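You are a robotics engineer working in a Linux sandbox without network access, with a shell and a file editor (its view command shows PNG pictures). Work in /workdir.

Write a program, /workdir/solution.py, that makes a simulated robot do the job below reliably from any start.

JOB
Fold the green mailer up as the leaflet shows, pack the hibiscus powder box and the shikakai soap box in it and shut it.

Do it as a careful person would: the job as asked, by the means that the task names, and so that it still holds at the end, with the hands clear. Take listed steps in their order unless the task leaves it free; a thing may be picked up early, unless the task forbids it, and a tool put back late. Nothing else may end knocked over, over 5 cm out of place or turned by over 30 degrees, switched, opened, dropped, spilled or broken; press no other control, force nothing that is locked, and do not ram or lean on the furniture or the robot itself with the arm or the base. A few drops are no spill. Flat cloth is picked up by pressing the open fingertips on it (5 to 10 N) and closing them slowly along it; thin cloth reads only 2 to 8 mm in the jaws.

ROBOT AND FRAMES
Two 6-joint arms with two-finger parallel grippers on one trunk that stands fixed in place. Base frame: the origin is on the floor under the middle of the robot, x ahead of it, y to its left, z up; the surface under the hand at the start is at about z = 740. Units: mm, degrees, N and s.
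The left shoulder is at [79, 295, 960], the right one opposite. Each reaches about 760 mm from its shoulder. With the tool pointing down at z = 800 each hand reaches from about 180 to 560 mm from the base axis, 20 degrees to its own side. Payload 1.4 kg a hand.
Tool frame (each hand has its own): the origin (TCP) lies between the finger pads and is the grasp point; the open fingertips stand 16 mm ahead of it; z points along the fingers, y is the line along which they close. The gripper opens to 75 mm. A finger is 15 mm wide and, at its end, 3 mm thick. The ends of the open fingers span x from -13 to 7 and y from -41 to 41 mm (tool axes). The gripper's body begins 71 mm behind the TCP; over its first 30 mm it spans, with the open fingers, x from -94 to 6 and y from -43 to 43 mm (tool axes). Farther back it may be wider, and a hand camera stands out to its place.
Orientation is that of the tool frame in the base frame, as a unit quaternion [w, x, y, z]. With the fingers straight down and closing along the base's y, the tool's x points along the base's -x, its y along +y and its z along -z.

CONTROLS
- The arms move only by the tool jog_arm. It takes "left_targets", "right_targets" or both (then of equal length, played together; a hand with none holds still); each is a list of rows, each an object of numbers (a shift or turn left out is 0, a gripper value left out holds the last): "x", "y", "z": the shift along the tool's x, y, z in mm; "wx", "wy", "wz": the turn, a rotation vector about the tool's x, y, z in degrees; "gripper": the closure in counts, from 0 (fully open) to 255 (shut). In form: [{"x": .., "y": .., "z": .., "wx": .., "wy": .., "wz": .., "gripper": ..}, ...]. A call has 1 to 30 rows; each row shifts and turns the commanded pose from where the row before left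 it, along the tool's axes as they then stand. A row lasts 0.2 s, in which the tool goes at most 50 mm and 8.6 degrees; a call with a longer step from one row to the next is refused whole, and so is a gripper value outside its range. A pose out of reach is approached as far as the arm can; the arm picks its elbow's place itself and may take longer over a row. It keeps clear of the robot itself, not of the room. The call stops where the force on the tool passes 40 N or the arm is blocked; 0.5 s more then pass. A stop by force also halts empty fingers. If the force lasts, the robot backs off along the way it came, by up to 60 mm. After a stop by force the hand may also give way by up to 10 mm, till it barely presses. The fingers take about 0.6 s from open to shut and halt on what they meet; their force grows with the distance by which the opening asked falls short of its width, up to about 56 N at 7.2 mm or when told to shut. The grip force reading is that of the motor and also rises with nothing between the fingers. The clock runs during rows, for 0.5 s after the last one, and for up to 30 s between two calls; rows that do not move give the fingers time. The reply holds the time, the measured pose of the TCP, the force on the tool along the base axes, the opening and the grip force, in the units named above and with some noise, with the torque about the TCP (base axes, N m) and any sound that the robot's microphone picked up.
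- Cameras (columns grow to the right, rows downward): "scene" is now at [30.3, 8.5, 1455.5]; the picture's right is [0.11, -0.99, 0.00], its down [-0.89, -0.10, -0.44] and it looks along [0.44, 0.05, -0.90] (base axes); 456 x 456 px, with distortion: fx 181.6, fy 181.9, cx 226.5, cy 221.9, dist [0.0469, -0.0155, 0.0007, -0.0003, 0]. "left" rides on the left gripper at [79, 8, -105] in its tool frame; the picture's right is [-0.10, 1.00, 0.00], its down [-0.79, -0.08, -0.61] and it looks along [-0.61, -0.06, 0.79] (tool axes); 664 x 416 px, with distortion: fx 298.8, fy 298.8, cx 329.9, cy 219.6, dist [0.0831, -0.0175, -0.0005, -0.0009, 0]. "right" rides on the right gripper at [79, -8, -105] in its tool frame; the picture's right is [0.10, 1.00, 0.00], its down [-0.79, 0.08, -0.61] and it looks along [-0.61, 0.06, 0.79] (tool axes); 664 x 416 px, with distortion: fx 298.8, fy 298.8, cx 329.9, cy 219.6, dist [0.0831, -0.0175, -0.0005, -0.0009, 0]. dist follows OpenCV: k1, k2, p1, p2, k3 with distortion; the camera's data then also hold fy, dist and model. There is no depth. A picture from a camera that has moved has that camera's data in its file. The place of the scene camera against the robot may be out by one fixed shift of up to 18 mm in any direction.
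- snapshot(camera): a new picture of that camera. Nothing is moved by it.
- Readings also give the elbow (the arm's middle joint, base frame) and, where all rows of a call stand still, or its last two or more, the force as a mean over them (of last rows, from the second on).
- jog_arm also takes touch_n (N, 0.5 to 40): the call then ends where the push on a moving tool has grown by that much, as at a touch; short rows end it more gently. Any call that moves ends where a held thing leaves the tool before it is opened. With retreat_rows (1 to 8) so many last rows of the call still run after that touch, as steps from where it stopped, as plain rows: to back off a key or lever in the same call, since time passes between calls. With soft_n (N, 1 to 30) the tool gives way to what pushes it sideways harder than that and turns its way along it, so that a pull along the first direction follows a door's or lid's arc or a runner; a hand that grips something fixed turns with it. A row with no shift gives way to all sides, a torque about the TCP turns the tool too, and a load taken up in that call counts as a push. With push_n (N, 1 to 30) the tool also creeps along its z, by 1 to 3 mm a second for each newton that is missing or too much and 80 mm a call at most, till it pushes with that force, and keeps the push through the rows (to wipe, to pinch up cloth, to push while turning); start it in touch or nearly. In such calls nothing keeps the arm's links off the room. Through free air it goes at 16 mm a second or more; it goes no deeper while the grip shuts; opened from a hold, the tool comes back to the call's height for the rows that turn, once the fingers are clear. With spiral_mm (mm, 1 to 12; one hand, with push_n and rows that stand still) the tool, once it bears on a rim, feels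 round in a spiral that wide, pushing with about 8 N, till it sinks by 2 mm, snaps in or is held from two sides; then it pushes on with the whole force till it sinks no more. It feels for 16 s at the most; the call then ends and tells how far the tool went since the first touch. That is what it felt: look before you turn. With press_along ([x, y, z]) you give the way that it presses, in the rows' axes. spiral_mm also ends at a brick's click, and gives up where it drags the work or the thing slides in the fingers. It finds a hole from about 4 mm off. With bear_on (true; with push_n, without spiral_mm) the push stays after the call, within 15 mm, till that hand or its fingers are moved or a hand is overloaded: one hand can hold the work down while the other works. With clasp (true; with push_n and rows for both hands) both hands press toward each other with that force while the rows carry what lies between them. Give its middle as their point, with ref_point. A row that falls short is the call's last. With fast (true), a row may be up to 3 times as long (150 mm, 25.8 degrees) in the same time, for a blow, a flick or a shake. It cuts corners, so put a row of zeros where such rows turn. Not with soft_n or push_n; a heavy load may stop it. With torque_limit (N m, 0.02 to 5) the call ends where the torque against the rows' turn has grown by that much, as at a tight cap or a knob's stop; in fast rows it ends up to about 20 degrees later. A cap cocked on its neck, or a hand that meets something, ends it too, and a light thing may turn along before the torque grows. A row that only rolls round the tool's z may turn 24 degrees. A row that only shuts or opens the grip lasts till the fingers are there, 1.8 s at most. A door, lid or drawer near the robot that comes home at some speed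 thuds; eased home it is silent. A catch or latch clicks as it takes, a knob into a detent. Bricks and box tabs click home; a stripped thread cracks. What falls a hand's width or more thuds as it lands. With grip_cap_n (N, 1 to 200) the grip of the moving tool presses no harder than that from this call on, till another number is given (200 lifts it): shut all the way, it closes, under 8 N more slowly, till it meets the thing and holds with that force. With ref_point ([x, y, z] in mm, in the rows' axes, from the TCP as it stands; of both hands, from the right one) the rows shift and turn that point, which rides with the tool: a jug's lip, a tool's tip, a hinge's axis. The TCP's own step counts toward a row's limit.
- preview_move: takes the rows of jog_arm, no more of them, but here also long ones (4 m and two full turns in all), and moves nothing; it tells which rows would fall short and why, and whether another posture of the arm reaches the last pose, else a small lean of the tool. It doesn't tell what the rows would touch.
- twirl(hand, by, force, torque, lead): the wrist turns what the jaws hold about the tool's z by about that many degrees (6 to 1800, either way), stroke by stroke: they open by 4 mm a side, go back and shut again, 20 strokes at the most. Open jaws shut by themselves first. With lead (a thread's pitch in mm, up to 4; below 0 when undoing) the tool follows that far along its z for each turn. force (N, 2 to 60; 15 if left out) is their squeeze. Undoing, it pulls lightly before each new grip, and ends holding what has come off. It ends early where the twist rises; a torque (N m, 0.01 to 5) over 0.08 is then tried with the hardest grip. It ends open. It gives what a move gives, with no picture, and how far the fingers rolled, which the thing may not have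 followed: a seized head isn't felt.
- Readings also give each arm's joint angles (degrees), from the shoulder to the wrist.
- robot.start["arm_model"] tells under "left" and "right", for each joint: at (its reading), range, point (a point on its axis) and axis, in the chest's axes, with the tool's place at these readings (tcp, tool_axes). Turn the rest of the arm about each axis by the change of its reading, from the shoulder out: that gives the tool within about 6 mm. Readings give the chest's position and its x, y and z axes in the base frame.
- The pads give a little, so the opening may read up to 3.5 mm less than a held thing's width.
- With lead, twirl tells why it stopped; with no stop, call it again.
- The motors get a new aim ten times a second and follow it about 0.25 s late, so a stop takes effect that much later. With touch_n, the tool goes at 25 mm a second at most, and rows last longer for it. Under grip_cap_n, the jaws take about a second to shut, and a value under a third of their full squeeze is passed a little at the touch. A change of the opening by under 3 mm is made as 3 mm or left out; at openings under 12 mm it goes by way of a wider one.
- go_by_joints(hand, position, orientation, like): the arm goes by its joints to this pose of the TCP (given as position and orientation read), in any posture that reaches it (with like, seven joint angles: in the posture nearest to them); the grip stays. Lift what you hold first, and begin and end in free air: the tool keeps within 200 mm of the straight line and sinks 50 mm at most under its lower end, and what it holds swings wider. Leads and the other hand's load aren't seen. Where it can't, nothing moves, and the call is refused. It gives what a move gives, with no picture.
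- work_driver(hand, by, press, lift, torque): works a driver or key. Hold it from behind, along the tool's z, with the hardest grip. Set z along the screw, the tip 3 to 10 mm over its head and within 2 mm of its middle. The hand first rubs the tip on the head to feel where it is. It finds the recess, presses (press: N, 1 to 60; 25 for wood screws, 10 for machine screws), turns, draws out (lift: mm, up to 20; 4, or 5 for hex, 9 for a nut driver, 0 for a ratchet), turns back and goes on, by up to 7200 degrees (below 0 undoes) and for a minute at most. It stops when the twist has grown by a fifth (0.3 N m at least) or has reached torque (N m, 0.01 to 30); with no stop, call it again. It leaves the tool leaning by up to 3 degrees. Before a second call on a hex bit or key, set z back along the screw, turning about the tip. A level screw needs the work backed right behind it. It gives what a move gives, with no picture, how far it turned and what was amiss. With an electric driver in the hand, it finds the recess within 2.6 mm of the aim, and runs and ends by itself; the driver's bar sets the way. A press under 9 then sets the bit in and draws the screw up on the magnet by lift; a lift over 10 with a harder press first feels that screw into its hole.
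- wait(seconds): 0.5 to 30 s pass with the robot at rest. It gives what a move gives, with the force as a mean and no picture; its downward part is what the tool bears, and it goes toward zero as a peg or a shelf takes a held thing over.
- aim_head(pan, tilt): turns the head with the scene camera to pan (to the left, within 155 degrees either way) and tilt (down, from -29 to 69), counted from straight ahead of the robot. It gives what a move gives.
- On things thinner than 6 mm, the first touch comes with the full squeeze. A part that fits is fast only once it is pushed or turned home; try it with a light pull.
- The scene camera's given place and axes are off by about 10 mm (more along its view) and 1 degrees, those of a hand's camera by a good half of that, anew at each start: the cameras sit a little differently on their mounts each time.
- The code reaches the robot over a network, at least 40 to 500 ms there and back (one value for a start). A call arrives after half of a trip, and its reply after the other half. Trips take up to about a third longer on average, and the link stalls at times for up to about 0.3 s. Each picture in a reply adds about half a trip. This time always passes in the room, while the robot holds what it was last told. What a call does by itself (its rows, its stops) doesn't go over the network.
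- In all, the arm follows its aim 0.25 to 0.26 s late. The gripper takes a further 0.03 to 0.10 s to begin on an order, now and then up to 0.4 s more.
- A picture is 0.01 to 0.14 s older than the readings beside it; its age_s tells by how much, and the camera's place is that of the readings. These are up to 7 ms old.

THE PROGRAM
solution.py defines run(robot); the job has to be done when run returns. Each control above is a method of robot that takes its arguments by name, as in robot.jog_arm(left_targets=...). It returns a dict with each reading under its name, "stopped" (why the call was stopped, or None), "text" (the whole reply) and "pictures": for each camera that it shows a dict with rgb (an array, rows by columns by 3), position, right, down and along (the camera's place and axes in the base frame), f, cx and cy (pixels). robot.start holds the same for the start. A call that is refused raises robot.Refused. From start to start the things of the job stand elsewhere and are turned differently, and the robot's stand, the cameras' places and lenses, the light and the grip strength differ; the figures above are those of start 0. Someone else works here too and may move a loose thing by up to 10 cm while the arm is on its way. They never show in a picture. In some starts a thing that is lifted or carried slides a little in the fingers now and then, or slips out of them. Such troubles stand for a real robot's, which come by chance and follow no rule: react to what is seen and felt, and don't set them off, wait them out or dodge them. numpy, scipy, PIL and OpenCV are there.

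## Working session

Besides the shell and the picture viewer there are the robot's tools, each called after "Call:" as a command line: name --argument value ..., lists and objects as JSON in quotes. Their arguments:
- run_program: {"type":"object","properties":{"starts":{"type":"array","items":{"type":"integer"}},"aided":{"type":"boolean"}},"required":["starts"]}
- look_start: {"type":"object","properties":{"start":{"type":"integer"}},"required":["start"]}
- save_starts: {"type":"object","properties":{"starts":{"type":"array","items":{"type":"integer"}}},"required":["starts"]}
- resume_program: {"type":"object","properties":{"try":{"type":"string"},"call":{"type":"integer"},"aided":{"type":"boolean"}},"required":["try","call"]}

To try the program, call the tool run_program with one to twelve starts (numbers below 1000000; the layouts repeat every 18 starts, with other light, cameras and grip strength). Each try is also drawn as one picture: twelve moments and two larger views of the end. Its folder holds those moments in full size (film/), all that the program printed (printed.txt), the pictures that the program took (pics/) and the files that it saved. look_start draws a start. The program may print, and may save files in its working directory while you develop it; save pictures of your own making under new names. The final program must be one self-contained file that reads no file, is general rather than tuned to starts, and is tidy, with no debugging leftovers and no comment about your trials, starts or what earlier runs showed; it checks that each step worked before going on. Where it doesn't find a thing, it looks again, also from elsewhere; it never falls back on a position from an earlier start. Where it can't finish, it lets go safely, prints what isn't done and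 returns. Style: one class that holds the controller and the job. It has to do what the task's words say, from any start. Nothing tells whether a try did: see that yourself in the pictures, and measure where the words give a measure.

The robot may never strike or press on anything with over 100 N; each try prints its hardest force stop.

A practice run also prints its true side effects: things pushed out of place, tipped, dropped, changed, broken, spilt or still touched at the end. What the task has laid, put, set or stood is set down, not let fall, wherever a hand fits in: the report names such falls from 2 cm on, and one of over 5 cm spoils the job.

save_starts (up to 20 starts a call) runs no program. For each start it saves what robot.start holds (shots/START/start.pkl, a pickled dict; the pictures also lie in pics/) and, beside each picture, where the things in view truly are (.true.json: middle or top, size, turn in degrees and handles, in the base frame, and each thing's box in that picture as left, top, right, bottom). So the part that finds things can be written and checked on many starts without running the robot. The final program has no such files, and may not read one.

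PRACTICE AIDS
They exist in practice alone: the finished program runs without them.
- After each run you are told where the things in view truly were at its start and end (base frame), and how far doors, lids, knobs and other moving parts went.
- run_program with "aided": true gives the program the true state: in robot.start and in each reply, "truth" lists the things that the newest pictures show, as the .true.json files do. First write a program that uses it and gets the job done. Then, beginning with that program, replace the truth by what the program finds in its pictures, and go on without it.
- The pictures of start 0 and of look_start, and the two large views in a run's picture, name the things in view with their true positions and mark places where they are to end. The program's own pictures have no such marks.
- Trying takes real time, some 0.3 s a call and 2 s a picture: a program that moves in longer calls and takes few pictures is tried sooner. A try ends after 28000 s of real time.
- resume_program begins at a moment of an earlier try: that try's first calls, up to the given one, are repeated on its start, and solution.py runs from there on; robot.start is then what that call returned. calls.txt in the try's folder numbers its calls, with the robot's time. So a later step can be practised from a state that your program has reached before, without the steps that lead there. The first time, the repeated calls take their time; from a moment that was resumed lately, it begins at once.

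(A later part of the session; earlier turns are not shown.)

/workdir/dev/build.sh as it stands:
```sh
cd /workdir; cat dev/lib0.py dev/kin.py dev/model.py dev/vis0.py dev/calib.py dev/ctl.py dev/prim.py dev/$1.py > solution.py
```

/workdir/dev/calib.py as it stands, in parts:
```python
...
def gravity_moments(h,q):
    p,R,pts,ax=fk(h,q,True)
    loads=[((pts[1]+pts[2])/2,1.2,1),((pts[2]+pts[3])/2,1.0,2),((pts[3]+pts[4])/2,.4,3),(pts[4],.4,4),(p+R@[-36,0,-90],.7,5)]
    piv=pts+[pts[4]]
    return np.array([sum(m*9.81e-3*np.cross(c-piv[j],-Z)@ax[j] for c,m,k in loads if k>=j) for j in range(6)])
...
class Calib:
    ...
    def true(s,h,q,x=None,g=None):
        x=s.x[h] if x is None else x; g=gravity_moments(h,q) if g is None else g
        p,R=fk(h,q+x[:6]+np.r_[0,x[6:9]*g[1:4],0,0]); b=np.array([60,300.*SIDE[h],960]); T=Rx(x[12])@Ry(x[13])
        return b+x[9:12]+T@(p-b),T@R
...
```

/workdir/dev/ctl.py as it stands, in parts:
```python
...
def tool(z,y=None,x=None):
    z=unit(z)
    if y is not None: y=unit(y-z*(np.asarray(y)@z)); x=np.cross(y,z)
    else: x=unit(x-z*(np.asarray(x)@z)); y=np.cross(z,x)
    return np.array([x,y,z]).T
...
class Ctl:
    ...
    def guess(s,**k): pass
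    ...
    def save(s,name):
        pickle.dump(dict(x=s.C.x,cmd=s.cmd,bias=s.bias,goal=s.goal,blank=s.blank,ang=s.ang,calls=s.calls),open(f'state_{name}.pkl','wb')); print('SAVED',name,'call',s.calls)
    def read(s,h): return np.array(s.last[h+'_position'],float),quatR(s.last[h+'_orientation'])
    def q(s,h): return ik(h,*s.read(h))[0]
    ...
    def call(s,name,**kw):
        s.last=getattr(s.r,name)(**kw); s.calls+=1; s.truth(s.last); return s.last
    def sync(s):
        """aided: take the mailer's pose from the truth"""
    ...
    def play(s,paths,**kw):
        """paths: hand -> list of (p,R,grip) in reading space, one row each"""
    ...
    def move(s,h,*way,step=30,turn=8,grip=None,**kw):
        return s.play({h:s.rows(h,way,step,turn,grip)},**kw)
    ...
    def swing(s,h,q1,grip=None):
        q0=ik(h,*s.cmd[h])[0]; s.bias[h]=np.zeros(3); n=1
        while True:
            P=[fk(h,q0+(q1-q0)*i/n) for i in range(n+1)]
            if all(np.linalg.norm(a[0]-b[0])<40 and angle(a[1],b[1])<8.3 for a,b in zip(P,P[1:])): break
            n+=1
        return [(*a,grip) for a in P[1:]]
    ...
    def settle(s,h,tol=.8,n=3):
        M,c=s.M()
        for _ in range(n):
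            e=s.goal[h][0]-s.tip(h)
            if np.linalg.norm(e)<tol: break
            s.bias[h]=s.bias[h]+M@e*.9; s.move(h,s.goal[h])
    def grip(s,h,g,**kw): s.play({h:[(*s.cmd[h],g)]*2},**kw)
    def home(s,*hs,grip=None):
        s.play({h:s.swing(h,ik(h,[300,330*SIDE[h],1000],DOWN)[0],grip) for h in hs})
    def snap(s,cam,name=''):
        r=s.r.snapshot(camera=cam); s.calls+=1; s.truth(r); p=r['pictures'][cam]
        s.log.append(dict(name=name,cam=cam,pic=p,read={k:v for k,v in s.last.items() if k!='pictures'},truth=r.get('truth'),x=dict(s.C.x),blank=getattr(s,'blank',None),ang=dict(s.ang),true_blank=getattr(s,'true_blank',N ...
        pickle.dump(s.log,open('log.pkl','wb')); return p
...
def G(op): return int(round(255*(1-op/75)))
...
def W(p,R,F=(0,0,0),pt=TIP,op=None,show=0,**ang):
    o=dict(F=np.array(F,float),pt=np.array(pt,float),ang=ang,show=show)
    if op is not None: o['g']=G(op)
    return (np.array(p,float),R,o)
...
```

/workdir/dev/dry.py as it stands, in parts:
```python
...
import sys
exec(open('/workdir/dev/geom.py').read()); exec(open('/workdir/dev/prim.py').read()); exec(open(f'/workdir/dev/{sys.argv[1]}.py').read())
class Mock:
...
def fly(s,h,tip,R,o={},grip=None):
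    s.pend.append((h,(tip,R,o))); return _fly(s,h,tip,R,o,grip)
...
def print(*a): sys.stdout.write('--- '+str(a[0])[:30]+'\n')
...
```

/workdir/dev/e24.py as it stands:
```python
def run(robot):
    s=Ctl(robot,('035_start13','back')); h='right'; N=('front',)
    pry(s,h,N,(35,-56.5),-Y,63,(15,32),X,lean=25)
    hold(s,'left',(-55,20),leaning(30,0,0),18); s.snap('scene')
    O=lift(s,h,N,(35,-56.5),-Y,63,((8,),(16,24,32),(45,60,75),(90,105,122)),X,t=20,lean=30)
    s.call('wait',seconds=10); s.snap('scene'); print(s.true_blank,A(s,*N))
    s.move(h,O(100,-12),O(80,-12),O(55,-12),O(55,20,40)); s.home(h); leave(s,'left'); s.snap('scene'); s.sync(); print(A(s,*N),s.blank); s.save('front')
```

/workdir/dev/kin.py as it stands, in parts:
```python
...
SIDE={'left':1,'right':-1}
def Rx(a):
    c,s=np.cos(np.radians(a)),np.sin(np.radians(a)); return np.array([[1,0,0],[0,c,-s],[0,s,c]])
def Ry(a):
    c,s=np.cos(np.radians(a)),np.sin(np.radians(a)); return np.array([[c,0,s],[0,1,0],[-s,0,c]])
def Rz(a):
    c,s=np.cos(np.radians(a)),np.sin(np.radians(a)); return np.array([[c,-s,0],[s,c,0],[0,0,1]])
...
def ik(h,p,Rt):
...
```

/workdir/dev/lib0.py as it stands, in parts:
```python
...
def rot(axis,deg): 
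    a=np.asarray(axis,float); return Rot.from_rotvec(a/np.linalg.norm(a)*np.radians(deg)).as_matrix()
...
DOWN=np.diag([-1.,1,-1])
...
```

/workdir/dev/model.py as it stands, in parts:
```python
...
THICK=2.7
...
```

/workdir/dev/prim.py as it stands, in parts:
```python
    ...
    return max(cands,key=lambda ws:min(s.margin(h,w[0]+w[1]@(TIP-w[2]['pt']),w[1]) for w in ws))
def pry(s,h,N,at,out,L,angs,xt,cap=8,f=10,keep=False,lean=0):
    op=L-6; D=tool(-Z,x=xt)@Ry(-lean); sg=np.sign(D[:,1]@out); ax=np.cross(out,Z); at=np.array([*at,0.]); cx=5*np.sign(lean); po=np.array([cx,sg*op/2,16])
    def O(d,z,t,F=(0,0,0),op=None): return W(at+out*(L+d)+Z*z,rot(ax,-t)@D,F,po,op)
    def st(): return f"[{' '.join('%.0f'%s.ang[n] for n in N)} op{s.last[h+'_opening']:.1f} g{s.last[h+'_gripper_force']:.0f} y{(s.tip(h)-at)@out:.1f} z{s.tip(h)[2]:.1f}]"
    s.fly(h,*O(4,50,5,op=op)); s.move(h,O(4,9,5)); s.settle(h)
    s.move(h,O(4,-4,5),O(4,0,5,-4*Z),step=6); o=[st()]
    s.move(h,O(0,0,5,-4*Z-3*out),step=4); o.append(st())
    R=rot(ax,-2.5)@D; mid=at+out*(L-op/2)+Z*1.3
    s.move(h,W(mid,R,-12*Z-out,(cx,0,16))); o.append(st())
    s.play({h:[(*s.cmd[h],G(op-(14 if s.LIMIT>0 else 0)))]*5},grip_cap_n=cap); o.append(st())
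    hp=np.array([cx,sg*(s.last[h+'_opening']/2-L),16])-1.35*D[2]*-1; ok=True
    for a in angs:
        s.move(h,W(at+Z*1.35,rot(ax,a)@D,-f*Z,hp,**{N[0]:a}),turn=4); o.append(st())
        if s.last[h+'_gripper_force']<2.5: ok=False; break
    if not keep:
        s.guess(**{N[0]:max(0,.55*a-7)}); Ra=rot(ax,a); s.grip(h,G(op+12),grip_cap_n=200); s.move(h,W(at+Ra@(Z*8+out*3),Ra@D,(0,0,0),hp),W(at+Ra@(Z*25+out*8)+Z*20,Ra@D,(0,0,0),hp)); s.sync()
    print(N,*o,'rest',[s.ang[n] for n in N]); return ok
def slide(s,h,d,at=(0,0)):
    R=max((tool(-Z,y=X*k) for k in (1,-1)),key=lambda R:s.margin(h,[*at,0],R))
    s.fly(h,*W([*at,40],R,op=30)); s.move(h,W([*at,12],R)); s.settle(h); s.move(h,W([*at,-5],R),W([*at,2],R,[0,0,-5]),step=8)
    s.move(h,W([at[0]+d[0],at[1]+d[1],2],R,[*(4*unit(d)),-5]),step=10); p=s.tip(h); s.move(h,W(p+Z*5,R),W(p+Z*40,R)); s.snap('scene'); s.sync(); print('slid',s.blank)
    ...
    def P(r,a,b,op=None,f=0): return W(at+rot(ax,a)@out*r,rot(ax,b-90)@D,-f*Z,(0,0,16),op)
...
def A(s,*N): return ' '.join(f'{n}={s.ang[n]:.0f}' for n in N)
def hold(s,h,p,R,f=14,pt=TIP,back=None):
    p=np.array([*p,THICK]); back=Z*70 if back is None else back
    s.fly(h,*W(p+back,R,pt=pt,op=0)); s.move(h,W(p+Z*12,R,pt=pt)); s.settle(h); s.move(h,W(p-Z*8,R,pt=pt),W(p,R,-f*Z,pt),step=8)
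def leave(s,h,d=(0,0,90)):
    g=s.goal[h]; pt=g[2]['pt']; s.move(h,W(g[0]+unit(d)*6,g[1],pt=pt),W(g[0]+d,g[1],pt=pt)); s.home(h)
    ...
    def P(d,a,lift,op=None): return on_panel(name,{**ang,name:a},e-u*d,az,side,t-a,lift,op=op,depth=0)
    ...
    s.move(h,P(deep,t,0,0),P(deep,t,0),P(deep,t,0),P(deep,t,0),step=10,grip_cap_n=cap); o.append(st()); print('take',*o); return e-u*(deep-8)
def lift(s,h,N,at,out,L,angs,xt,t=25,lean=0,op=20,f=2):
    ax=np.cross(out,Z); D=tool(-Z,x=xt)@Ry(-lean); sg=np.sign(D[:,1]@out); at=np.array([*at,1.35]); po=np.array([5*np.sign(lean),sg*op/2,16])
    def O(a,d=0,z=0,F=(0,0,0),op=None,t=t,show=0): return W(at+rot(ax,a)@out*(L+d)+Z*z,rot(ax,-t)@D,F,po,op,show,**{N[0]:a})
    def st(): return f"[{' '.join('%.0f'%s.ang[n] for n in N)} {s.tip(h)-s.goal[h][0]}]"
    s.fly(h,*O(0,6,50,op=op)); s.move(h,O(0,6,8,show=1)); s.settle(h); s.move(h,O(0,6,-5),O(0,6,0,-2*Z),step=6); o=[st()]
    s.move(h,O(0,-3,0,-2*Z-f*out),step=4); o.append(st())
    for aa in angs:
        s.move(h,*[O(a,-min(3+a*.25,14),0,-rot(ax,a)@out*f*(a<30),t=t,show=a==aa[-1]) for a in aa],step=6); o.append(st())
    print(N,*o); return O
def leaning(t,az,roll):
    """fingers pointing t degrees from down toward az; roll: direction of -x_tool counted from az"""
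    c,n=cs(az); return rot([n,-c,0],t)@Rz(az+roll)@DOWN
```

Call:
resume_program --try "035_start13" --call 93 --aided true

```text
start 13: the program ran to its end; ended at 234 s after 34 calls; force stops 0; side effects: none; picture: runs/037_start13/film.png
truly, at the start (base frame, mm): green mailer middle [409.0, -35.0, 741.0], turned -80.0 degrees; hibiscus powder box middle [502.0, 205.0, 749.0], turned 17.0 degrees; green mailer inside top [413.0, -35.0, 743.0], turned -80.0 degrees; shikakai soap box middle [372.0, 252.0, 749.0], turned -177.0 degrees; green mailer left inner wall middle [376.0, 156.0, 741.0], turned to 0.0 degrees (shut 90.0, open 0.0); green mailer left wall top middle [382.0, 122.0, 741.0], turned to 0.0 degrees (shut 90.0, open 0.0); green mailer left outer wall middle [388.0, 88.0, 741.0], turned to -0.0 degrees (shut 90.0, open 0.0); green mailer left front ear middle [304.0, 63.0, 741.0], turned to -0.0 degrees (shut 90.0, open 0.0); folded uniform shorts middle [378.0, -617.0, 763.0], turned -90.0 degrees; green mailer left back ear middle [475.0, 93.0, 741.0], turned to 0.0 degrees (shut 90.0, open 0.0); folded uniform shorts middle [366.0, -627.0, 747.0], turned -91.0 degrees; green mailer right inner wall middle [442.0, -227.0, 741.0], turned to 0.0 degrees (shut 90.0, open 0.0); green mailer left lid wing middle [563.0, 98.0, 741.0], turned to 0.0 degrees (shut 90.0, open 0.0); green mailer front wall middle [323.0, -50.0, 741.0], turned to 0.0 degrees (shut 90.0, open 0.0); green mailer right front ear middle [343.0, -163.0, 741.0], turned to -0.0 degrees (shut 90.0, open 0.0); green mailer right wall top middle [436.0, -193.0, 741.0], turned to 0.0 degrees (shut 90.0, open 0.0)
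truly, at the end (base frame, mm): green mailer middle [384.0, -21.0, 741.0], turned -90.0 degrees; hibiscus powder box middle [502.0, 205.0, 749.0], turned 17.0 degrees; green mailer inside top [388.0, -21.0, 743.0], turned -90.0 degrees; shikakai soap box middle [372.0, 252.0, 749.0], turned -177.0 degrees; green mailer right inner wall middle [383.0, -215.0, 742.0], turned to -0.0 degrees (shut 90.0, open 0.0); green mailer right wall top middle [384.0, -181.0, 742.0], turned to -0.0 degrees (shut 90.0, open 0.0); green mailer left inner wall middle [385.0, 173.0, 742.0], turned to 0.1 degrees (shut 90.0, open 0.0); green mailer right lid wing middle [492.0, -126.0, 848.0], turned to 12.1 degrees (shut 90.0, open 0.0); green mailer right front ear middle [297.0, -136.0, 742.0], turned to 0.0 degrees (shut 90.0, open 0.0); green mailer right outer wall middle [384.0, -146.0, 742.0], turned to 0.1 degrees (shut 90.0, open 0.0); green mailer left wall top middle [384.0, 139.0, 742.0], turned to -0.1 degrees (shut 90.0, open 0.0); green mailer right back ear middle [454.0, -136.0, 768.0], turned to 0.2 degrees (shut 90.0, open 0.0); green mailer left front ear middle [298.0, 94.0, 742.0], turned to 0.1 degrees (shut 90.0, open 0.0); green mailer left lid wing middle [497.0, 84.0, 846.0], turned to 0.1 degrees (shut 90.0, open 0.0); green mailer left outer wall middle [384.0, 104.0, 742.0], turned to 0.0 degrees (shut 90.0, open 0.0); green mailer left back ear middle [455.0, 94.0, 768.0], turned to 0.1 degrees (shut 90.0, open 0.0)
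truly, parts that move: green mailer left inner wall turns from 90 (shut) to 0 (open) degrees: 0 at the start, 0 to 0.1 on the way, 0.1 at the end; green mailer left wall top turns from 90 (shut) to 0 (open) degrees: 0 at the start, -0.1 to 0 on the way, -0.1 at the end; green mailer left outer wall turns from 90 (shut) to 0 (open) degrees: -0 at the start, -0 to -0 on the way, 0 at the end; green mailer left front ear turns from 90 (shut) to 0 (open) degrees: -0 at the start, -0 to 0.1 on the way, 0.1 at the end; green mailer left back ear turns from 90 (shut) to 0 (open) degrees: 0 at the start, 0 to 0.1 on the way, 0.1 at the end; green mailer right inner wall turns from 90 (shut) to 0 (open) degrees: 0 at the start, 0 to 0 on the way, -0 at the end; green mailer left lid wing turns from 90 (shut) to 0 (open) degrees: 0 at the start, 0 to 0.1 on the way, 0.1 at the end; green mailer front wall turns from 90 (shut) to 0 (open) degrees: 0 at the start, 0 to 0.1 on the way, 0 at the end
('front',) [0 op56.7 g0 y66.4 z0.6] [0 op56.9 g2 y63.9 z0.0] [0 op56.5 g0 y37.1 z0.2] [0 op52.5 g8 y36.3 z0.6] [0 op42.0 g0 y-2.1 z-0.1] rest [0.0]
('front',) [0 [-0.1  0.  -0.1]] [0 [ 0.6 -6.8  0.2]] [0 [-1.4  3.1  0.1]] [0 [ 1.9 -0.2 -3.2]] [0 [ 1.7 -0.6 -2.9]] [0 [ 1.8 -0.7 -0.5]]
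(384.0, -21.0, 741.0, -90.0, 0) front=0
front=0 [384. -21. -90.]
SAVED front call 127
```

```bash
cd /workdir; cat > dev/e25.py <<'EOF'
def run(robot):
    s=Ctl(robot,('035_start13','back')); rng=np.random.default_rng(0); L=[]
    for k in range(8):
        q0={h:ik(h,[rng.uniform(330,450),SIDE[h]*rng.uniform(200,330),rng.uniform(880,950)],Rx(rng.uniform(-25,25))@Ry(rng.uniform(-45,0))@Rz(rng.uniform(-60,60))@DOWN)[0] for h in SIDE}
        for i in range(7):
            a={h:s.q(h) for h in SIDE}; q={h:q0[h]+rng.uniform(-1,1,6)*[2,2,2,4,4,4] for h in SIDE}
            s.play({h:s.swing(h,q[h])*1 for h in SIDE})
            for h in SIDE: L.append((h,k,i,ik(h,*s.cmd[h])[0],a[h],s.q(h),s.last[h+'_wrist_force']))
    pickle.dump(L,open('mech.pkl','wb'))
EOF
sh dev/build.sh e25
```

```text
(no output)
```

Call:
resume_program --try "035_start13" --call 93

```text
start 13: the program ran to its end; ended at 232 s after 56 calls; force stops 0; side effects: none; picture: runs/038_start13/film.png
truly, at the start (base frame, mm): green mailer middle [409.0, -35.0, 741.0], turned -80.0 degrees; hibiscus powder box middle [502.0, 205.0, 749.0], turned 17.0 degrees; green mailer inside top [413.0, -35.0, 743.0], turned -80.0 degrees; shikakai soap box middle [372.0, 252.0, 749.0], turned -177.0 degrees; green mailer left inner wall middle [376.0, 156.0, 741.0], turned to 0.0 degrees (shut 90.0, open 0.0); green mailer left wall top middle [382.0, 122.0, 741.0], turned to 0.0 degrees (shut 90.0, open 0.0); green mailer left outer wall middle [388.0, 88.0, 741.0], turned to -0.0 degrees (shut 90.0, open 0.0); green mailer left front ear middle [304.0, 63.0, 741.0], turned to -0.0 degrees (shut 90.0, open 0.0); folded uniform shorts middle [378.0, -617.0, 763.0], turned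 -90.0 degrees; green mailer left back ear middle [475.0, 93.0, 741.0], turned to 0.0 degrees (shut 90.0, open 0.0); folded uniform shorts middle [366.0, -627.0, 747.0], turned -91.0 degrees; green mailer right inner wall middle [442.0, -227.0, 741.0], turned to 0.0 degrees (shut 90.0, open 0.0); green mailer left lid wing middle [563.0, 98.0, 741.0], turned to 0.0 degrees (shut 90.0, open 0.0); green mailer front wall middle [323.0, -50.0, 741.0], turned to 0.0 degrees (shut 90.0, open 0.0); green mailer right front ear middle [343.0, -163.0, 741.0], turned to -0.0 degrees (shut 90.0, open 0.0); green mailer right wall top middle [436.0, -193.0, 741.0], turned to 0.0 degrees (shut 90.0, open 0.0)
truly, at the end (base frame, mm): green mailer middle [386.0, -20.0, 741.0], turned -90.0 degrees; hibiscus powder box middle [502.0, 205.0, 749.0], turned 17.0 degrees; green mailer inside top [390.0, -20.0, 743.0], turned -90.0 degrees; shikakai soap box middle [372.0, 252.0, 749.0], turned -177.0 degrees; green mailer left lid wing middle [495.0, 85.0, 847.0], turned to 0.1 degrees (shut 90.0, open 0.0); green mailer left inner wall middle [386.0, 174.0, 742.0], turned to 0.1 degrees (shut 90.0, open 0.0); green mailer left back ear middle [456.0, 95.0, 768.0], turned to 0.1 degrees (shut 90.0, open 0.0); green mailer left wall top middle [386.0, 139.0, 742.0], turned to -0.1 degrees (shut 90.0, open 0.0); green mailer right inner wall middle [385.0, -215.0, 742.0], turned to 0.0 degrees (shut 90.0, open 0.0); green mailer left outer wall middle [386.0, 105.0, 742.0], turned to 0.0 degrees (shut 90.0, open 0.0); green mailer right wall top middle [385.0, -180.0, 742.0], turned to -0.0 degrees (shut 90.0, open 0.0); green mailer right lid wing middle [491.0, -125.0, 849.0],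 turned to 12.2 degrees (shut 90.0, open 0.0); green mailer right back ear middle [456.0, -135.0, 768.0], turned to 0.2 degrees (shut 90.0, open 0.0); green mailer right outer wall middle [385.0, -145.0, 742.0], turned to 0.2 degrees (shut 90.0, open 0.0); green mailer left front ear middle [299.0, 95.0, 742.0], turned to 0.0 degrees (shut 90.0, open 0.0); green mailer right front ear middle [299.0, -135.0, 742.0], turned to 0.0 degrees (shut 90.0, open 0.0)
truly, parts that move: green mailer left inner wall turns from 90 (shut) to 0 (open) degrees: 0 at the start, 0 to 0.1 on the way, 0.1 at the end; green mailer left wall top turns from 90 (shut) to 0 (open) degrees: 0 at the start, -0.1 to 0 on the way, -0.1 at the end; green mailer left outer wall turns from 90 (shut) to 0 (open) degrees: -0 at the start, -0 to -0 on the way, 0 at the end; green mailer left front ear turns from 90 (shut) to 0 (open) degrees: -0 at the start, -0 to -0 on the way, 0 at the end; green mailer left back ear turns from 90 (shut) to 0 (open) degrees: 0 at the start, 0 to 0.1 on the way, 0.1 at the end; green mailer right inner wall turns from 90 (shut) to 0 (open) degrees: 0 at the start, 0 to 0 on the way, 0 at the end; green mailer left lid wing turns from 90 (shut) to 0 (open) degrees: 0 at the start, 0 to 0.1 on the way, 0.1 at the end; green mailer front wall turns from 90 (shut) to 0 (open) degrees: 0 at the start, 0 to 0 on the way, 0 at the end
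```

```bash
cd /workdir; cat > dev/an.py <<'EOF'
exec(open('/workdir/dev/geom.py').read()); np.set_printoptions(precision=2)
L=pickle.load(open('/workdir/runs/038_start13/mech.pkl','rb'))
for h in SIDE:
    D=[l for l in L if l[0]==h]; C=np.array([l[3] for l in D]); A=np.array([l[4] for l in D]); B=np.array([l[5] for l in D]); Gm=np.array([gravity_moments(h,q) for q in B])
    for j in range(6):
        ok=abs(B-A)[:,j]>.3; sg=np.sign(B-A)[ok,j]; g=Gm[ok,j]; e=(B-C)[ok,j]
        Xm=np.c_[sg,g,np.ones(ok.sum()),sg*abs(g)]; 
        c=np.linalg.lstsq(np.r_[Xm,np.eye(4)*.1],np.r_[e,np.zeros(4)],rcond=None)[0]
        print(h,j,ok.sum(),'g',g.mean().round(2),g.std().round(2),'coef',c,'res',np.std(e-Xm@c).round(3),'raw',e[sg>0].mean().round(2),e[sg<0].mean().round(2),e[sg>0].std().round(2))
EOF
python3 dev/an.py
```

```text
left 0 49 g 0.0 0.0 coef [-0.15  0.    0.26  0.  ] res 0.213 raw 0.11 0.41 0.2
left 1 44 g 6.55 1.6 coef [-0.16  0.01 -0.02 -0.02] res 0.189 raw -0.28 0.36 0.2
left 2 41 g 5.13 0.3 coef [-0.43 -0.22  1.18  0.05] res 0.265 raw -0.1 0.25 0.29
left 3 51 g 0.42 0.25 coef [-0.09  0.31 -0.24 -0.14] res 0.306 raw -0.28 0.06 0.32
left 4 51 g 0.04 0.13 coef [-0.24 -0.08  0.06  0.09] res 0.175 raw -0.17 0.28 0.19
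left 5 53 g -0.01 0.01 coef [-0.16  2.61  0.24 -0.28] res 0.211 raw 0.05 0.39 0.23
right 0 48 g 0.0 0.0 coef [-0.12  0.    0.01  0.  ] res 0.14 raw -0.1 0.13 0.14
right 1 37 g 6.53 1.24 coef [-0.11  0.    0.06 -0.03] res 0.177 raw -0.26 0.38 0.19
right 2 44 g 5.04 0.21 coef [ 0.43 -0.01  0.3  -0.12] res 0.293 raw 0.07 0.42 0.26
right 3 50 g 0.31 0.23 coef [-0.22  0.2  -0.33  0.14] res 0.272 raw -0.45 -0.09 0.3
right 4 48 g 0.08 0.14 coef [-0.25 -0.16  0.   -0.03] res 0.128 raw -0.26 0.24 0.14
right 5 56 g -0.01 0.01 coef [-0.18  0.16 -0.1  -0.62] res 0.172 raw -0.28 0.09 0.18
```

```bash
cd /workdir; python3 - <<'EOF'
p='/workdir/dev/prim.py'; t=open(p).read()
i=t.index('def pry('); j=t.index('def slide')
t=t[:i]+'''def pry(s,h,N,at,out,L,angs,xt,cap=8,f=10,lean=0,gap=3):
    op=L-3; D=tool(-Z,x=xt)@Ry(-lean); sg=np.sign(D[:,1]@out); ax=np.cross(out,Z); at=np.array([*at,0.]); cx=5*np.sign(lean); po=np.array([cx,sg*op/2,16])
    def O(d,z,t,F=(0,0,0),op=None): return W(at+out*(L+d)+Z*z,rot(ax,-t)@D,F,po,op)
    def st():
        M,c=s.M(); p,R=s.C.true(h,s.q(h)); o=s.last[h+'_opening']; P=[M.T@(p+R@[cx,k*sg*o/2,16]-c)-at for k in (1,-1)]
        return f"[{' '.join('%.0f'%s.ang[n] for n in N)} g{s.last[h+'_gripper_force']:.0f} o{P[0]@out:.1f},{P[0][2]:.1f} i{P[1]@out:.1f},{P[1][2]:.1f}]"
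    s.fly(h,*O(gap,50,6,op=op)); s.move(h,O(gap,7,6)); s.settle(h)
    s.move(h,O(gap,-4,6),O(gap,0,6,-12*Z),step=6); o=[st()]
    for t in (5,4,3,2,1,0,-1):
        s.move(h,O(gap-1,0,t,-12*Z,op),O(gap-1,0,t,-12*Z,op))
        s.play({h:[(*s.cmd[h],G(op-(13 if s.LIMIT>0 else 0)))]*5},grip_cap_n=cap); o.append(f't{t}'+st())
        if s.last[h+'_opening']>op-10 and s.last[h+'_gripper_force']>cap-2: break
    hp=np.array([cx,sg*(s.last[h+'_opening']/2-L),16])-1.35*D[2]*-1; ok=True
    for a in angs:
        s.move(h,W(at+Z*1.35,rot(ax,a-t)@D,-f*Z,hp,**{N[0]:a}),turn=4); o.append(st())
        if s.last[h+'_gripper_force']<2.5: ok=False; break
    s.guess(**{N[0]:max(0,.55*a-7)}); Ra=rot(ax,a-t); s.grip(h,G(min(75,op+10)),grip_cap_n=200); s.move(h,W(at+Ra@(Z*8+out*3),Ra@D,(0,0,0),hp),W(at+Ra@(Z*25+out*8)+Z*20,Ra@D,(0,0,0),hp)); s.sync()
    print(N,*o,'rest',[s.ang[n] for n in N]); return ok
'''+t[j:]
open(p,'w').write(t)
EOF
sed -i 's/(15,32),X,lean=25)/(15,35),X,lean=25); s.home(h)/' dev/e24.py; cd dev; python3 dry.py e24; sh build.sh e24
```

```text
r [  35 -122   -4] m40 table:-5(f+1_0)
--- ('front',)
l [-55  20  -5] m63 table:-8(f+1_0)
r [  35 -126   -4] m23 PLATE23 table:-5(f+1_0)
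r [ 35 -81  44] m32 front:-4(f+1_0)
r [ 35 -69  49] m34 HANDS23 
r [ 35 -57  50] m36 HANDS22 
r [ 35 -44  49] m39 HANDS18 
r [ 35 -31  43] m41 HANDS14 
--- ('front',)
--- (0, 0, 0, 0, 0)
r [ 35 -48  52] m38 HANDS20 
r [ 35 -65  52] m35 HANDS24 
--- front=55
```

Call:
resume_program --try "035_start13" --call 93 --aided true

```text
start 13: the program ran to its end; ended at 259 s after 47 calls; force stops 0; side effects: none; picture: runs/039_start13/film.png
truly, at the start (base frame, mm): green mailer middle [409.0, -35.0, 741.0], turned -80.0 degrees; hibiscus powder box middle [502.0, 205.0, 749.0], turned 17.0 degrees; green mailer inside top [413.0, -35.0, 743.0], turned -80.0 degrees; shikakai soap box middle [372.0, 252.0, 749.0], turned -177.0 degrees; green mailer left inner wall middle [376.0, 156.0, 741.0], turned to 0.0 degrees (shut 90.0, open 0.0); green mailer left wall top middle [382.0, 122.0, 741.0], turned to 0.0 degrees (shut 90.0, open 0.0); green mailer left outer wall middle [388.0, 88.0, 741.0], turned to -0.0 degrees (shut 90.0, open 0.0); green mailer left front ear middle [304.0, 63.0, 741.0], turned to -0.0 degrees (shut 90.0, open 0.0); folded uniform shorts middle [378.0, -617.0, 763.0], turned -90.0 degrees; green mailer left back ear middle [475.0, 93.0, 741.0], turned to 0.0 degrees (shut 90.0, open 0.0); folded uniform shorts middle [366.0, -627.0, 747.0], turned -91.0 degrees; green mailer right inner wall middle [442.0, -227.0, 741.0], turned to 0.0 degrees (shut 90.0, open 0.0); green mailer left lid wing middle [563.0, 98.0, 741.0], turned to 0.0 degrees (shut 90.0, open 0.0); green mailer front wall middle [323.0, -50.0, 741.0], turned to 0.0 degrees (shut 90.0, open 0.0); green mailer right front ear middle [343.0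, -163.0, 741.0], turned to -0.0 degrees (shut 90.0, open 0.0); green mailer right wall top middle [436.0, -193.0, 741.0], turned to 0.0 degrees (shut 90.0, open 0.0)
truly, at the end (base frame, mm): green mailer middle [391.0, -20.0, 741.0], turned -90.0 degrees; hibiscus powder box middle [502.0, 205.0, 749.0], turned 17.0 degrees; green mailer inside top [395.0, -20.0, 743.0], turned -90.0 degrees; shikakai soap box middle [372.0, 252.0, 749.0], turned -177.0 degrees; green mailer right inner wall middle [391.0, -214.0, 742.0], turned to -0.0 degrees (shut 90.0, open 0.0); green mailer right wall top middle [391.0, -180.0, 742.0], turned to -0.0 degrees (shut 90.0, open 0.0); green mailer left inner wall middle [391.0, 174.0, 742.0], turned to 0.1 degrees (shut 90.0, open 0.0); green mailer right front ear middle [304.0, -135.0, 742.0], turned to 0.1 degrees (shut 90.0, open 0.0); green mailer right lid wing middle [504.0, -125.0, 845.0], turned to 12.0 degrees (shut 90.0, open 0.0); green mailer right outer wall middle [391.0, -145.0, 742.0], turned to 0.0 degrees (shut 90.0, open 0.0); green mailer left wall top middle [391.0, 140.0, 742.0], turned to -0.1 degrees (shut 90.0, open 0.0); green mailer right back ear middle [463.0, -135.0, 767.0], turned to 0.2 degrees (shut 90.0, open 0.0); green mailer left front ear middle [304.0, 95.0, 742.0], turned to 0.1 degrees (shut 90.0, open 0.0); green mailer left outer wall middle [391.0, 105.0, 742.0], turned to 0.0 degrees (shut 90.0, open 0.0); green mailer left lid wing middle [508.0, 85.0, 843.0], turned to 0.1 degrees (shut 90.0, open 0.0); green mailer left back ear middle [463.0, 95.0, 767.0], turned to 0.1 degrees (shut 90.0, open 0.0)
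truly, parts that move: green mailer left inner wall turns from 90 (shut) to 0 (open) degrees: 0 at the start, 0 to 0.1 on the way, 0.1 at the end; green mailer left wall top turns from 90 (shut) to 0 (open) degrees: 0 at the start, -0.1 to 0 on the way, -0.1 at the end; green mailer left outer wall turns from 90 (shut) to 0 (open) degrees: -0 at the start, -0 to 0.1 on the way, 0 at the end; green mailer left front ear turns from 90 (shut) to 0 (open) degrees: -0 at the start, -0 to 0.1 on the way, 0.1 at the end; green mailer left back ear turns from 90 (shut) to 0 (open) degrees: 0 at the start, 0 to 0.1 on the way, 0.1 at the end; green mailer right inner wall turns from 90 (shut) to 0 (open) degrees: 0 at the start, 0 to 0 on the way, -0 at the end; green mailer left lid wing turns from 90 (shut) to 0 (open) degrees: 0 at the start, 0 to 0.1 on the way, 0.1 at the end; green mailer front wall turns from 90 (shut) to 0 (open) degrees: 0 at the start, 0 to 0.1 on the way, 0 at the end
('front',) [0 g0 o65.3,-0.3 i6.0,5.7] t5[0 g0 o64.5,-0.3 i16.9,2.7] t4[-0 g2 o63.3,-0.3 i15.0,2.2] t3[0 g5 o63.0,-0.5 i10.5,1.9] t2[0 g10 o59.6,-0.4 i10.7,1.6] t1[0 g7 o58.9,0.2 i10.6,1.7] t0[0 g5 o58.2,0.8 i10.1,1.7] t-1[0 g3 o57.3,1.3 i9.4,1.5] [0 g0 o56.6,14.8 i11.2,2.7] rest [0.0]
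('front',) [0 [ 1.1 -0.  -0.1]] [0 [ 2.2 -6.9  0. ]] [0 [-4.2  6.6  2. ]] [0 [-0.3 -2.  -2.5]] [0 [-0.8 -0.5 -1.4]] [0 [-0.4 -1.2 -0.3]]
(391.0, -20.0, 741.0, -90.0, 0) front=0
front=0 [391. -20. -90.]
SAVED front call 140
```

```bash
cd /workdir; python3 - <<'EOF'
p='/workdir/dev/prim.py'; t=open(p).read()
i=t.index('def pry('); j=t.index('def slide')
t=t[:i]+'''def pry(s,h,N,at,out,L,angs,xt,cap=12,f=18,lean=0,gap=3,t=2.5,d=6):
    op=min(75,L+gap+d); D=tool(-Z,x=xt)@Ry(-lean); sg=np.sign(D[:,1]@out); ax=np.cross(out,Z); at=np.array([*at,0.]); cx=5*np.sign(lean); po=np.array([cx,sg*op/2,16])
    def O(d,z,t,F=(0,0,0),op=None): return W(at+out*(L+d)+Z*z,rot(ax,-t)@D,F,po,op)
    def st():
        M,c=s.M(); p,R=s.C.true(h,s.q(h)); o=s.last[h+'_opening']; P=[M.T@(p+R@[cx,k*sg*o/2,16]-c)-at for k in (1,-1)]
        return f"[{' '.join('%.0f'%s.ang[n] for n in N)} g{s.last[h+'_gripper_force']:.0f} o{P[0]@out:.1f},{P[0][2]:.1f} i{P[1]@out:.1f},{P[1][2]:.1f}]"
    s.fly(h,*O(gap,50,t+1,op=op)); s.move(h,O(gap,7,t+1)); s.settle(h)
    s.move(h,O(gap,-5,t+1),W(at+out*(L+gap-op/2)+Z*1.3,rot(ax,-t)@D,-f*Z,(cx,0,16)),step=6); o=[st()]
    s.play({h:[(*s.cmd[h],G(op-(30 if s.LIMIT>0 else 0)))]*5},grip_cap_n=cap); o.append(st())
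    w=s.last[h+'_opening']; hp=np.array([cx,-sg*w/2,16]); ok=True; piv=at+out*(L+gap/2-w)+Z*THICK
    for a in angs:
        s.move(h,W(piv,rot(ax,a-t)@D,-f*Z,hp,**{N[0]:a}),turn=4); o.append(st())
        if s.last[h+'_gripper_force']<2.5: ok=False; break
    s.guess(**{N[0]:max(0,.55*a-7)}); Ra=rot(ax,a-t); s.grip(h,0,grip_cap_n=200); s.move(h,W(piv+Ra@(Z*8+out*3),Ra@D,(0,0,0),hp),W(piv+Ra@(Z*25+out*8)+Z*20,Ra@D,(0,0,0),hp)); s.sync()
    print(N,*o,'rest',[s.ang[n] for n in N]); return ok
'''+t[j:]
open(p,'w').write(t)
EOF
sed -i 's/(15,35),X,lean=25)/(5,15,25,35),X,lean=25)/' dev/e24.py; cd dev; python3 dry.py e24; sh build.sh e24
```

```text
r [  35 -122   -5] m44 table:-6(f+1_0)
--- ('front',)
l [-55  20  -5] m63 table:-8(f+1_0)
r [  35 -126   -4] m23 PLATE23 table:-5(f+1_0)
r [ 35 -81  44] m32 front:-4(f+1_0)
r [ 35 -69  49] m34 HANDS23 
r [ 35 -57  50] m36 HANDS22 
r [ 35 -44  49] m39 HANDS18 
r [ 35 -31  43] m41 HANDS14 
--- ('front',)
--- (0, 0, 0, 0, 0)
r [ 35 -48  52] m38 HANDS20 
r [ 35 -65  52] m35 HANDS24 
--- front=55
```

Call:
resume_program --try "035_start13" --call 93 --aided true

```text
start 13: the program ran to its end; ended at 241 s after 38 calls; force stops 1, the hardest at 40 N; side effects: none; picture: runs/040_start13/film.png
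truly, at the start (base frame, mm): green mailer middle [409.0, -35.0, 741.0], turned -80.0 degrees; hibiscus powder box middle [502.0, 205.0, 749.0], turned 17.0 degrees; green mailer inside top [413.0, -35.0, 743.0], turned -80.0 degrees; shikakai soap box middle [372.0, 252.0, 749.0], turned -177.0 degrees; green mailer left inner wall middle [376.0, 156.0, 741.0], turned to 0.0 degrees (shut 90.0, open 0.0); green mailer left wall top middle [382.0, 122.0, 741.0], turned to 0.0 degrees (shut 90.0, open 0.0); green mailer left outer wall middle [388.0, 88.0, 741.0], turned to -0.0 degrees (shut 90.0, open 0.0); green mailer left front ear middle [304.0, 63.0, 741.0], turned to -0.0 degrees (shut 90.0, open 0.0); folded uniform shorts middle [378.0, -617.0, 763.0], turned -90.0 degrees; green mailer left back ear middle [475.0, 93.0, 741.0], turned to 0.0 degrees (shut 90.0, open 0.0); folded uniform shorts middle [366.0, -627.0, 747.0], turned -91.0 degrees; green mailer right inner wall middle [442.0, -227.0, 741.0], turned to 0.0 degrees (shut 90.0, open 0.0); green mailer left lid wing middle [563.0, 98.0, 741.0], turned to 0.0 degrees (shut 90.0, open 0.0); green mailer front wall middle [323.0, -50.0, 741.0], turned to 0.0 degrees (shut 90.0, open 0.0); green mailer right front ear middle [343.0, -163.0, 741.0], turned to -0.0 degrees (shut 90.0, open 0.0); green mailer right wall top middle [436.0, -193.0, 741.0], turned to 0.0 degrees (shut 90.0, open 0.0)
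truly, at the end (base frame, mm): green mailer middle [396.0, -19.0, 741.0], turned -88.0 degrees; hibiscus powder box middle [502.0, 205.0, 749.0], turned 17.0 degrees; green mailer inside top [400.0, -19.0, 743.0], turned -88.0 degrees; shikakai soap box middle [372.0, 252.0, 749.0], turned -177.0 degrees; green mailer right inner wall middle [401.0, -213.0, 742.0], turned to 0.0 degrees (shut 90.0, open 0.0); green mailer left inner wall middle [391.0, 175.0, 742.0], turned to 0.1 degrees (shut 90.0, open 0.0); green mailer right wall top middle [400.0, -179.0, 742.0], turned to -0.0 degrees (shut 90.0, open 0.0); green mailer right front ear middle [313.0, -136.0, 748.0], turned to 0.0 degrees (shut 90.0, open 0.0); green mailer right outer wall middle [399.0, -144.0, 742.0], turned to 0.0 degrees (shut 90.0, open 0.0); green mailer right lid wing middle [510.0, -121.0, 846.0], turned to 12.1 degrees (shut 90.0, open 0.0); green mailer left wall top middle [391.0, 141.0, 742.0], turned to -0.1 degrees (shut 90.0, open 0.0); green mailer left front ear middle [307.0, 93.0, 748.0], turned to 0.0 degrees (shut 90.0, open 0.0); green mailer right back ear middle [470.0, -132.0, 768.0], turned to 0.2 degrees (shut 90.0, open 0.0); green mailer left lid wing middle [509.0, 89.0, 844.0], turned to 0.1 degrees (shut 90.0, open 0.0); green mailer left outer wall middle [392.0, 106.0, 742.0], turned to 0.1 degrees (shut 90.0, open 0.0); green mailer left back ear middle [464.0, 98.0, 767.0], turned to 0.1 degrees (shut 90.0, open 0.0)
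truly, parts that move: green mailer left inner wall turns from 90 (shut) to 0 (open) degrees: 0 at the start, 0 to 0.1 on the way, 0.1 at the end; green mailer left wall top turns from 90 (shut) to 0 (open) degrees: 0 at the start, -0.1 to 0 on the way, -0.1 at the end; green mailer left outer wall turns from 90 (shut) to 0 (open) degrees: -0 at the start, -0 to 0.1 on the way, 0.1 at the end; green mailer left front ear turns from 90 (shut) to 0 (open) degrees: -0 at the start, -0 to -0 on the way, 0 at the end; green mailer left back ear turns from 90 (shut) to 0 (open) degrees: 0 at the start, 0 to 0.1 on the way, 0.1 at the end; green mailer right inner wall turns from 90 (shut) to 0 (open) degrees: 0 at the start, 0 to 0 on the way, 0 at the end; green mailer left lid wing turns from 90 (shut) to 0 (open) degrees: 0 at the start, 0 to 0.1 on the way, 0.1 at the end; green mailer front wall turns from 90 (shut) to 0 (open) degrees: 0 at the start, 0 to 25 on the way, 13.3 at the end
('front',) [0 g0 o68.1,-1.4 i-3.2,0.8] [0 g8 o66.1,-1.2 i0.5,0.6] [4 g7 o66.4,3.2 i0.8,0.4] [14 g12 o62.8,14.5 i-0.7,0.9] [25 g8 o57.6,24.8 i-2.3,1.3] [11 g0 o41.6,26.3 i-0.6,1.6] rest [11.1]
   >> stopped in row 4 (right hand): the force on the tool passed its limit at 40 N (the readings are from after the stop); the commanded pose is now the measured one
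('front',) [6 [-1.   0.2  0.5]] [8 [2.  5.1 1.1]] [10 [-0.5  9.   0.9]] [13 [ 2.2 -3.  -3.5]] [13 [ 0.9 -0.7 -1.4]] [13 [-0.1 -0.6  0.9]]
(396.0, -19.0, 741.0, -88.0, 0) front=13
front=13 [395.7 -19.  -88.5]
SAVED front call 131
```

```bash
cd /workdir; python3 - <<'EOF'
p='/workdir/dev/prim.py'; t=open(p).read()
t=t.replace("lean=0,op=20,f=2):","lean=0,op=60,f=6):")
t=t.replace("s.move(h,*[O(a,-min(3+a*.25,14),0,-rot(ax,a)@out*f*(a<30),t=t,show=a==aa[-1]) for a in aa],step=6)","s.move(h,*[O(a,-np.clip(a*.3-9,0,14),0,-rot(ax,a)@out*f*(a<35),t=t,show=a==aa[-1]) for a in aa],step=6)")
open(p,'w').write(t)
EOF
cat > dev/e24.py <<'EOF'
def run(robot):
    s=Ctl(robot,('035_start13','back')); h='right'; N=('front',)
    hold(s,'left',(-55,20),leaning(30,0,0),20); s.snap('scene')
    O=lift(s,h,N,(35,-56.5),-Y,63,((8,),(16,),(24,32),(45,),(60,75),(90,105,122)),X,t=12,lean=30)
    s.call('wait',seconds=10); s.snap('scene'); print(s.true_blank,A(s,*N))
    s.move(h,O(100,-12),O(80,-12),O(55,-12),O(55,10,60)); s.home(h); leave(s,'left'); s.snap('scene'); s.sync(); print(A(s,*N,'back'),s.blank); s.save('front')
EOF
cd dev; python3 dry.py e24; sh build.sh e24
```

```text
l [-55  20  -5] m63 table:-8(f+1_0)
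r [  35 -126    9] m32 HANDS23 
r [  35 -126   -4] m31 HANDS23 table:-5(f+1_0)
r [  35 -126    1] m32 HANDS24 
r [  35 -116    1] m33 HANDS23 
r [  35 -119   10] m33 HANDS23 
r [  35 -117   19] m34 HANDS24 
r [  35 -114   27] m35 HANDS24 
r [  35 -109   34] m36 HANDS25 
r [ 35 -98  43] m39 HANDS19 
r [ 35 -84  48] m42 HANDS14 
r [ 35 -69  49] m45 HANDS14 
r [ 35 -57  50] m48 HANDS14 
r [ 35 -44  49] m50 HANDS14 
r [ 35 -31  43] m53 HANDS13 
--- ('front',)
--- (0, 0, 0, 0, 0)
r [ 35 -48  52] m50 HANDS14 
r [ 35 -65  52] m46 HANDS14 
r [ 35 -86  43] m41 HANDS15 
r [ 35 -98 121] m47 HANDS22 
--- front=55 back=63
```

Call:
resume_program --try "035_start13" --call 93 --aided true

```text
start 13: the program ran to its end; ended at 217 s after 26 calls; force stops 0; side effects: none; picture: runs/041_start13/film.png
truly, at the start (base frame, mm): green mailer middle [409.0, -35.0, 741.0], turned -80.0 degrees; hibiscus powder box middle [502.0, 205.0, 749.0], turned 17.0 degrees; green mailer inside top [413.0, -35.0, 743.0], turned -80.0 degrees; shikakai soap box middle [372.0, 252.0, 749.0], turned -177.0 degrees; green mailer left inner wall middle [376.0, 156.0, 741.0], turned to 0.0 degrees (shut 90.0, open 0.0); green mailer left wall top middle [382.0, 122.0, 741.0], turned to 0.0 degrees (shut 90.0, open 0.0); green mailer left outer wall middle [388.0, 88.0, 741.0], turned to -0.0 degrees (shut 90.0, open 0.0); green mailer left front ear middle [304.0, 63.0, 741.0], turned to -0.0 degrees (shut 90.0, open 0.0); folded uniform shorts middle [378.0, -617.0, 763.0], turned -90.0 degrees; green mailer left back ear middle [475.0, 93.0, 741.0], turned to 0.0 degrees (shut 90.0, open 0.0); folded uniform shorts middle [366.0, -627.0, 747.0], turned -91.0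 degrees; green mailer right inner wall middle [442.0, -227.0, 741.0], turned to 0.0 degrees (shut 90.0, open 0.0); green mailer left lid wing middle [563.0, 98.0, 741.0], turned to 0.0 degrees (shut 90.0, open 0.0); green mailer front wall middle [323.0, -50.0, 741.0], turned to 0.0 degrees (shut 90.0, open 0.0); green mailer right front ear middle [343.0, -163.0, 741.0], turned to -0.0 degrees (shut 90.0, open 0.0); green mailer right wall top middle [436.0, -193.0, 741.0], turned to 0.0 degrees (shut 90.0, open 0.0)
truly, at the end (base frame, mm): green mailer middle [388.0, -21.0, 741.0], turned -89.0 degrees; hibiscus powder box middle [502.0, 205.0, 749.0], turned 17.0 degrees; green mailer inside top [392.0, -21.0, 743.0], turned -89.0 degrees; shikakai soap box middle [372.0, 252.0, 749.0], turned -177.0 degrees; green mailer right inner wall middle [391.0, -215.0, 742.0], turned to -0.0 degrees (shut 90.0, open 0.0); green mailer right wall top middle [390.0, -181.0, 742.0], turned to -0.0 degrees (shut 90.0, open 0.0); green mailer left inner wall middle [384.0, 173.0, 742.0], turned to 0.1 degrees (shut 90.0, open 0.0); green mailer right front ear middle [303.0, -138.0, 742.0], turned to 0.0 degrees (shut 90.0, open 0.0); green mailer right lid wing middle [497.0, -124.0, 848.0], turned to 12.1 degrees (shut 90.0, open 0.0); green mailer right outer wall middle [390.0, -146.0, 742.0], turned to 0.2 degrees (shut 90.0, open 0.0); green mailer left wall top middle [385.0, 139.0, 742.0], turned to -0.1 degrees (shut 90.0, open 0.0); green mailer right back ear middle [460.0, -135.0, 768.0], turned to 0.2 degrees (shut 90.0, open 0.0); green mailer left lid wing middle [498.0, 86.0, 846.0], turned to 0.1 degrees (shut 90.0, open 0.0); green mailer left front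 ear middle [299.0, 92.0, 742.0], turned to 0.0 degrees (shut 90.0, open 0.0); green mailer left outer wall middle [386.0, 104.0, 742.0], turned to 0.0 degrees (shut 90.0, open 0.0); green mailer left back ear middle [457.0, 95.0, 768.0], turned to 0.1 degrees (shut 90.0, open 0.0)
truly, parts that move: green mailer left inner wall turns from 90 (shut) to 0 (open) degrees: 0 at the start, 0 to 0.1 on the way, 0.1 at the end; green mailer left wall top turns from 90 (shut) to 0 (open) degrees: 0 at the start, -0.1 to 0 on the way, -0.1 at the end; green mailer left outer wall turns from 90 (shut) to 0 (open) degrees: -0 at the start, -0 to -0 on the way, 0 at the end; green mailer left front ear turns from 90 (shut) to 0 (open) degrees: -0 at the start, -0 to -0 on the way, 0 at the end; green mailer left back ear turns from 90 (shut) to 0 (open) degrees: 0 at the start, 0 to 0.1 on the way, 0.1 at the end; green mailer right inner wall turns from 90 (shut) to 0 (open) degrees: 0 at the start, 0 to 0 on the way, -0 at the end; green mailer left lid wing turns from 90 (shut) to 0 (open) degrees: 0 at the start, 0 to 0.1 on the way, 0.1 at the end; green mailer front wall turns from 90 (shut) to 0 (open) degrees: 0 at the start, 0 to 3.5 on the way, 0.7 at the end
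('front',) [0 [ 0.2 -0.9 -0.2]] [-0 [2.8 1.3 0. ]] [4 [ 2.8  4.3 -4.2]] [1 [-4.2 27.8  6.7]] [1 [ 0.5 26.   2.3]] [1 [ 1.2 -2.5 -3.9]] [1 [ 0.4 -2.6 -1.7]] [1 [ 0.2 -1.7 -1.5]]
(388.0, -21.0, 741.0, -89.0, 0) front=1
front=1 back=62 [387.7 -21.3 -89.1]
SAVED front call 119
```

```bash
cd /workdir; python3 - <<'EOF'
p='/workdir/dev/prim.py'; t=open(p).read()
t=t.replace("lean=0,op=60,f=6):","lean=0,op=60,f=2):")
t=t.replace("O(a,-np.clip(a*.3-9,0,14),0,-rot(ax,a)@out*f*(a<35),t=t,show=a==aa[-1])","O(a,-min(3+a*.25,14),0,-rot(ax,a)@out*f*(a<30),t=t,show=a==aa[-1])")
open(p,'w').write(t)
EOF
cat > dev/e24.py <<'EOF'
def run(robot):
    s=Ctl(robot,('035_start13','back')); h='right'; N=('front',)
    pry(s,h,N,(35,-56.5),-Y,63,(15,25,29),X,lean=25); s.home(h)
    hold(s,'left',(-60,20),leaning(30,0,0),20); s.snap('scene'); s.sync()
    O=lift(s,h,N,(35,-56.5),-Y,63,((8,),(16,),(24,32),(45,),(60,75),(90,105,122)),X,t=20,lean=30,op=50)
    s.call('wait',seconds=10); s.snap('scene'); print(s.true_blank,A(s,*N))
    s.move(h,O(100,-12),O(80,-12),O(55,-12),O(55,10,60)); s.home(h); leave(s,'left'); s.snap('scene'); s.sync(); print(A(s,*N,'back'),s.blank); s.save('front')
EOF
cd dev; python3 dry.py e24 | grep -v HANDS[12][0-9]; sh build.sh e24
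```

```text
r [  35 -122   -5] m44 table:-6(f+1_0)
--- ('front',)
l [-60  20  -5] m62 table:-8(f+1_0)
r [  35 -126   -4] m25 table:-5(f+1_0)
--- ('front',)
--- (0, 0, 0, 0, 0)
--- front=55 back=63
```

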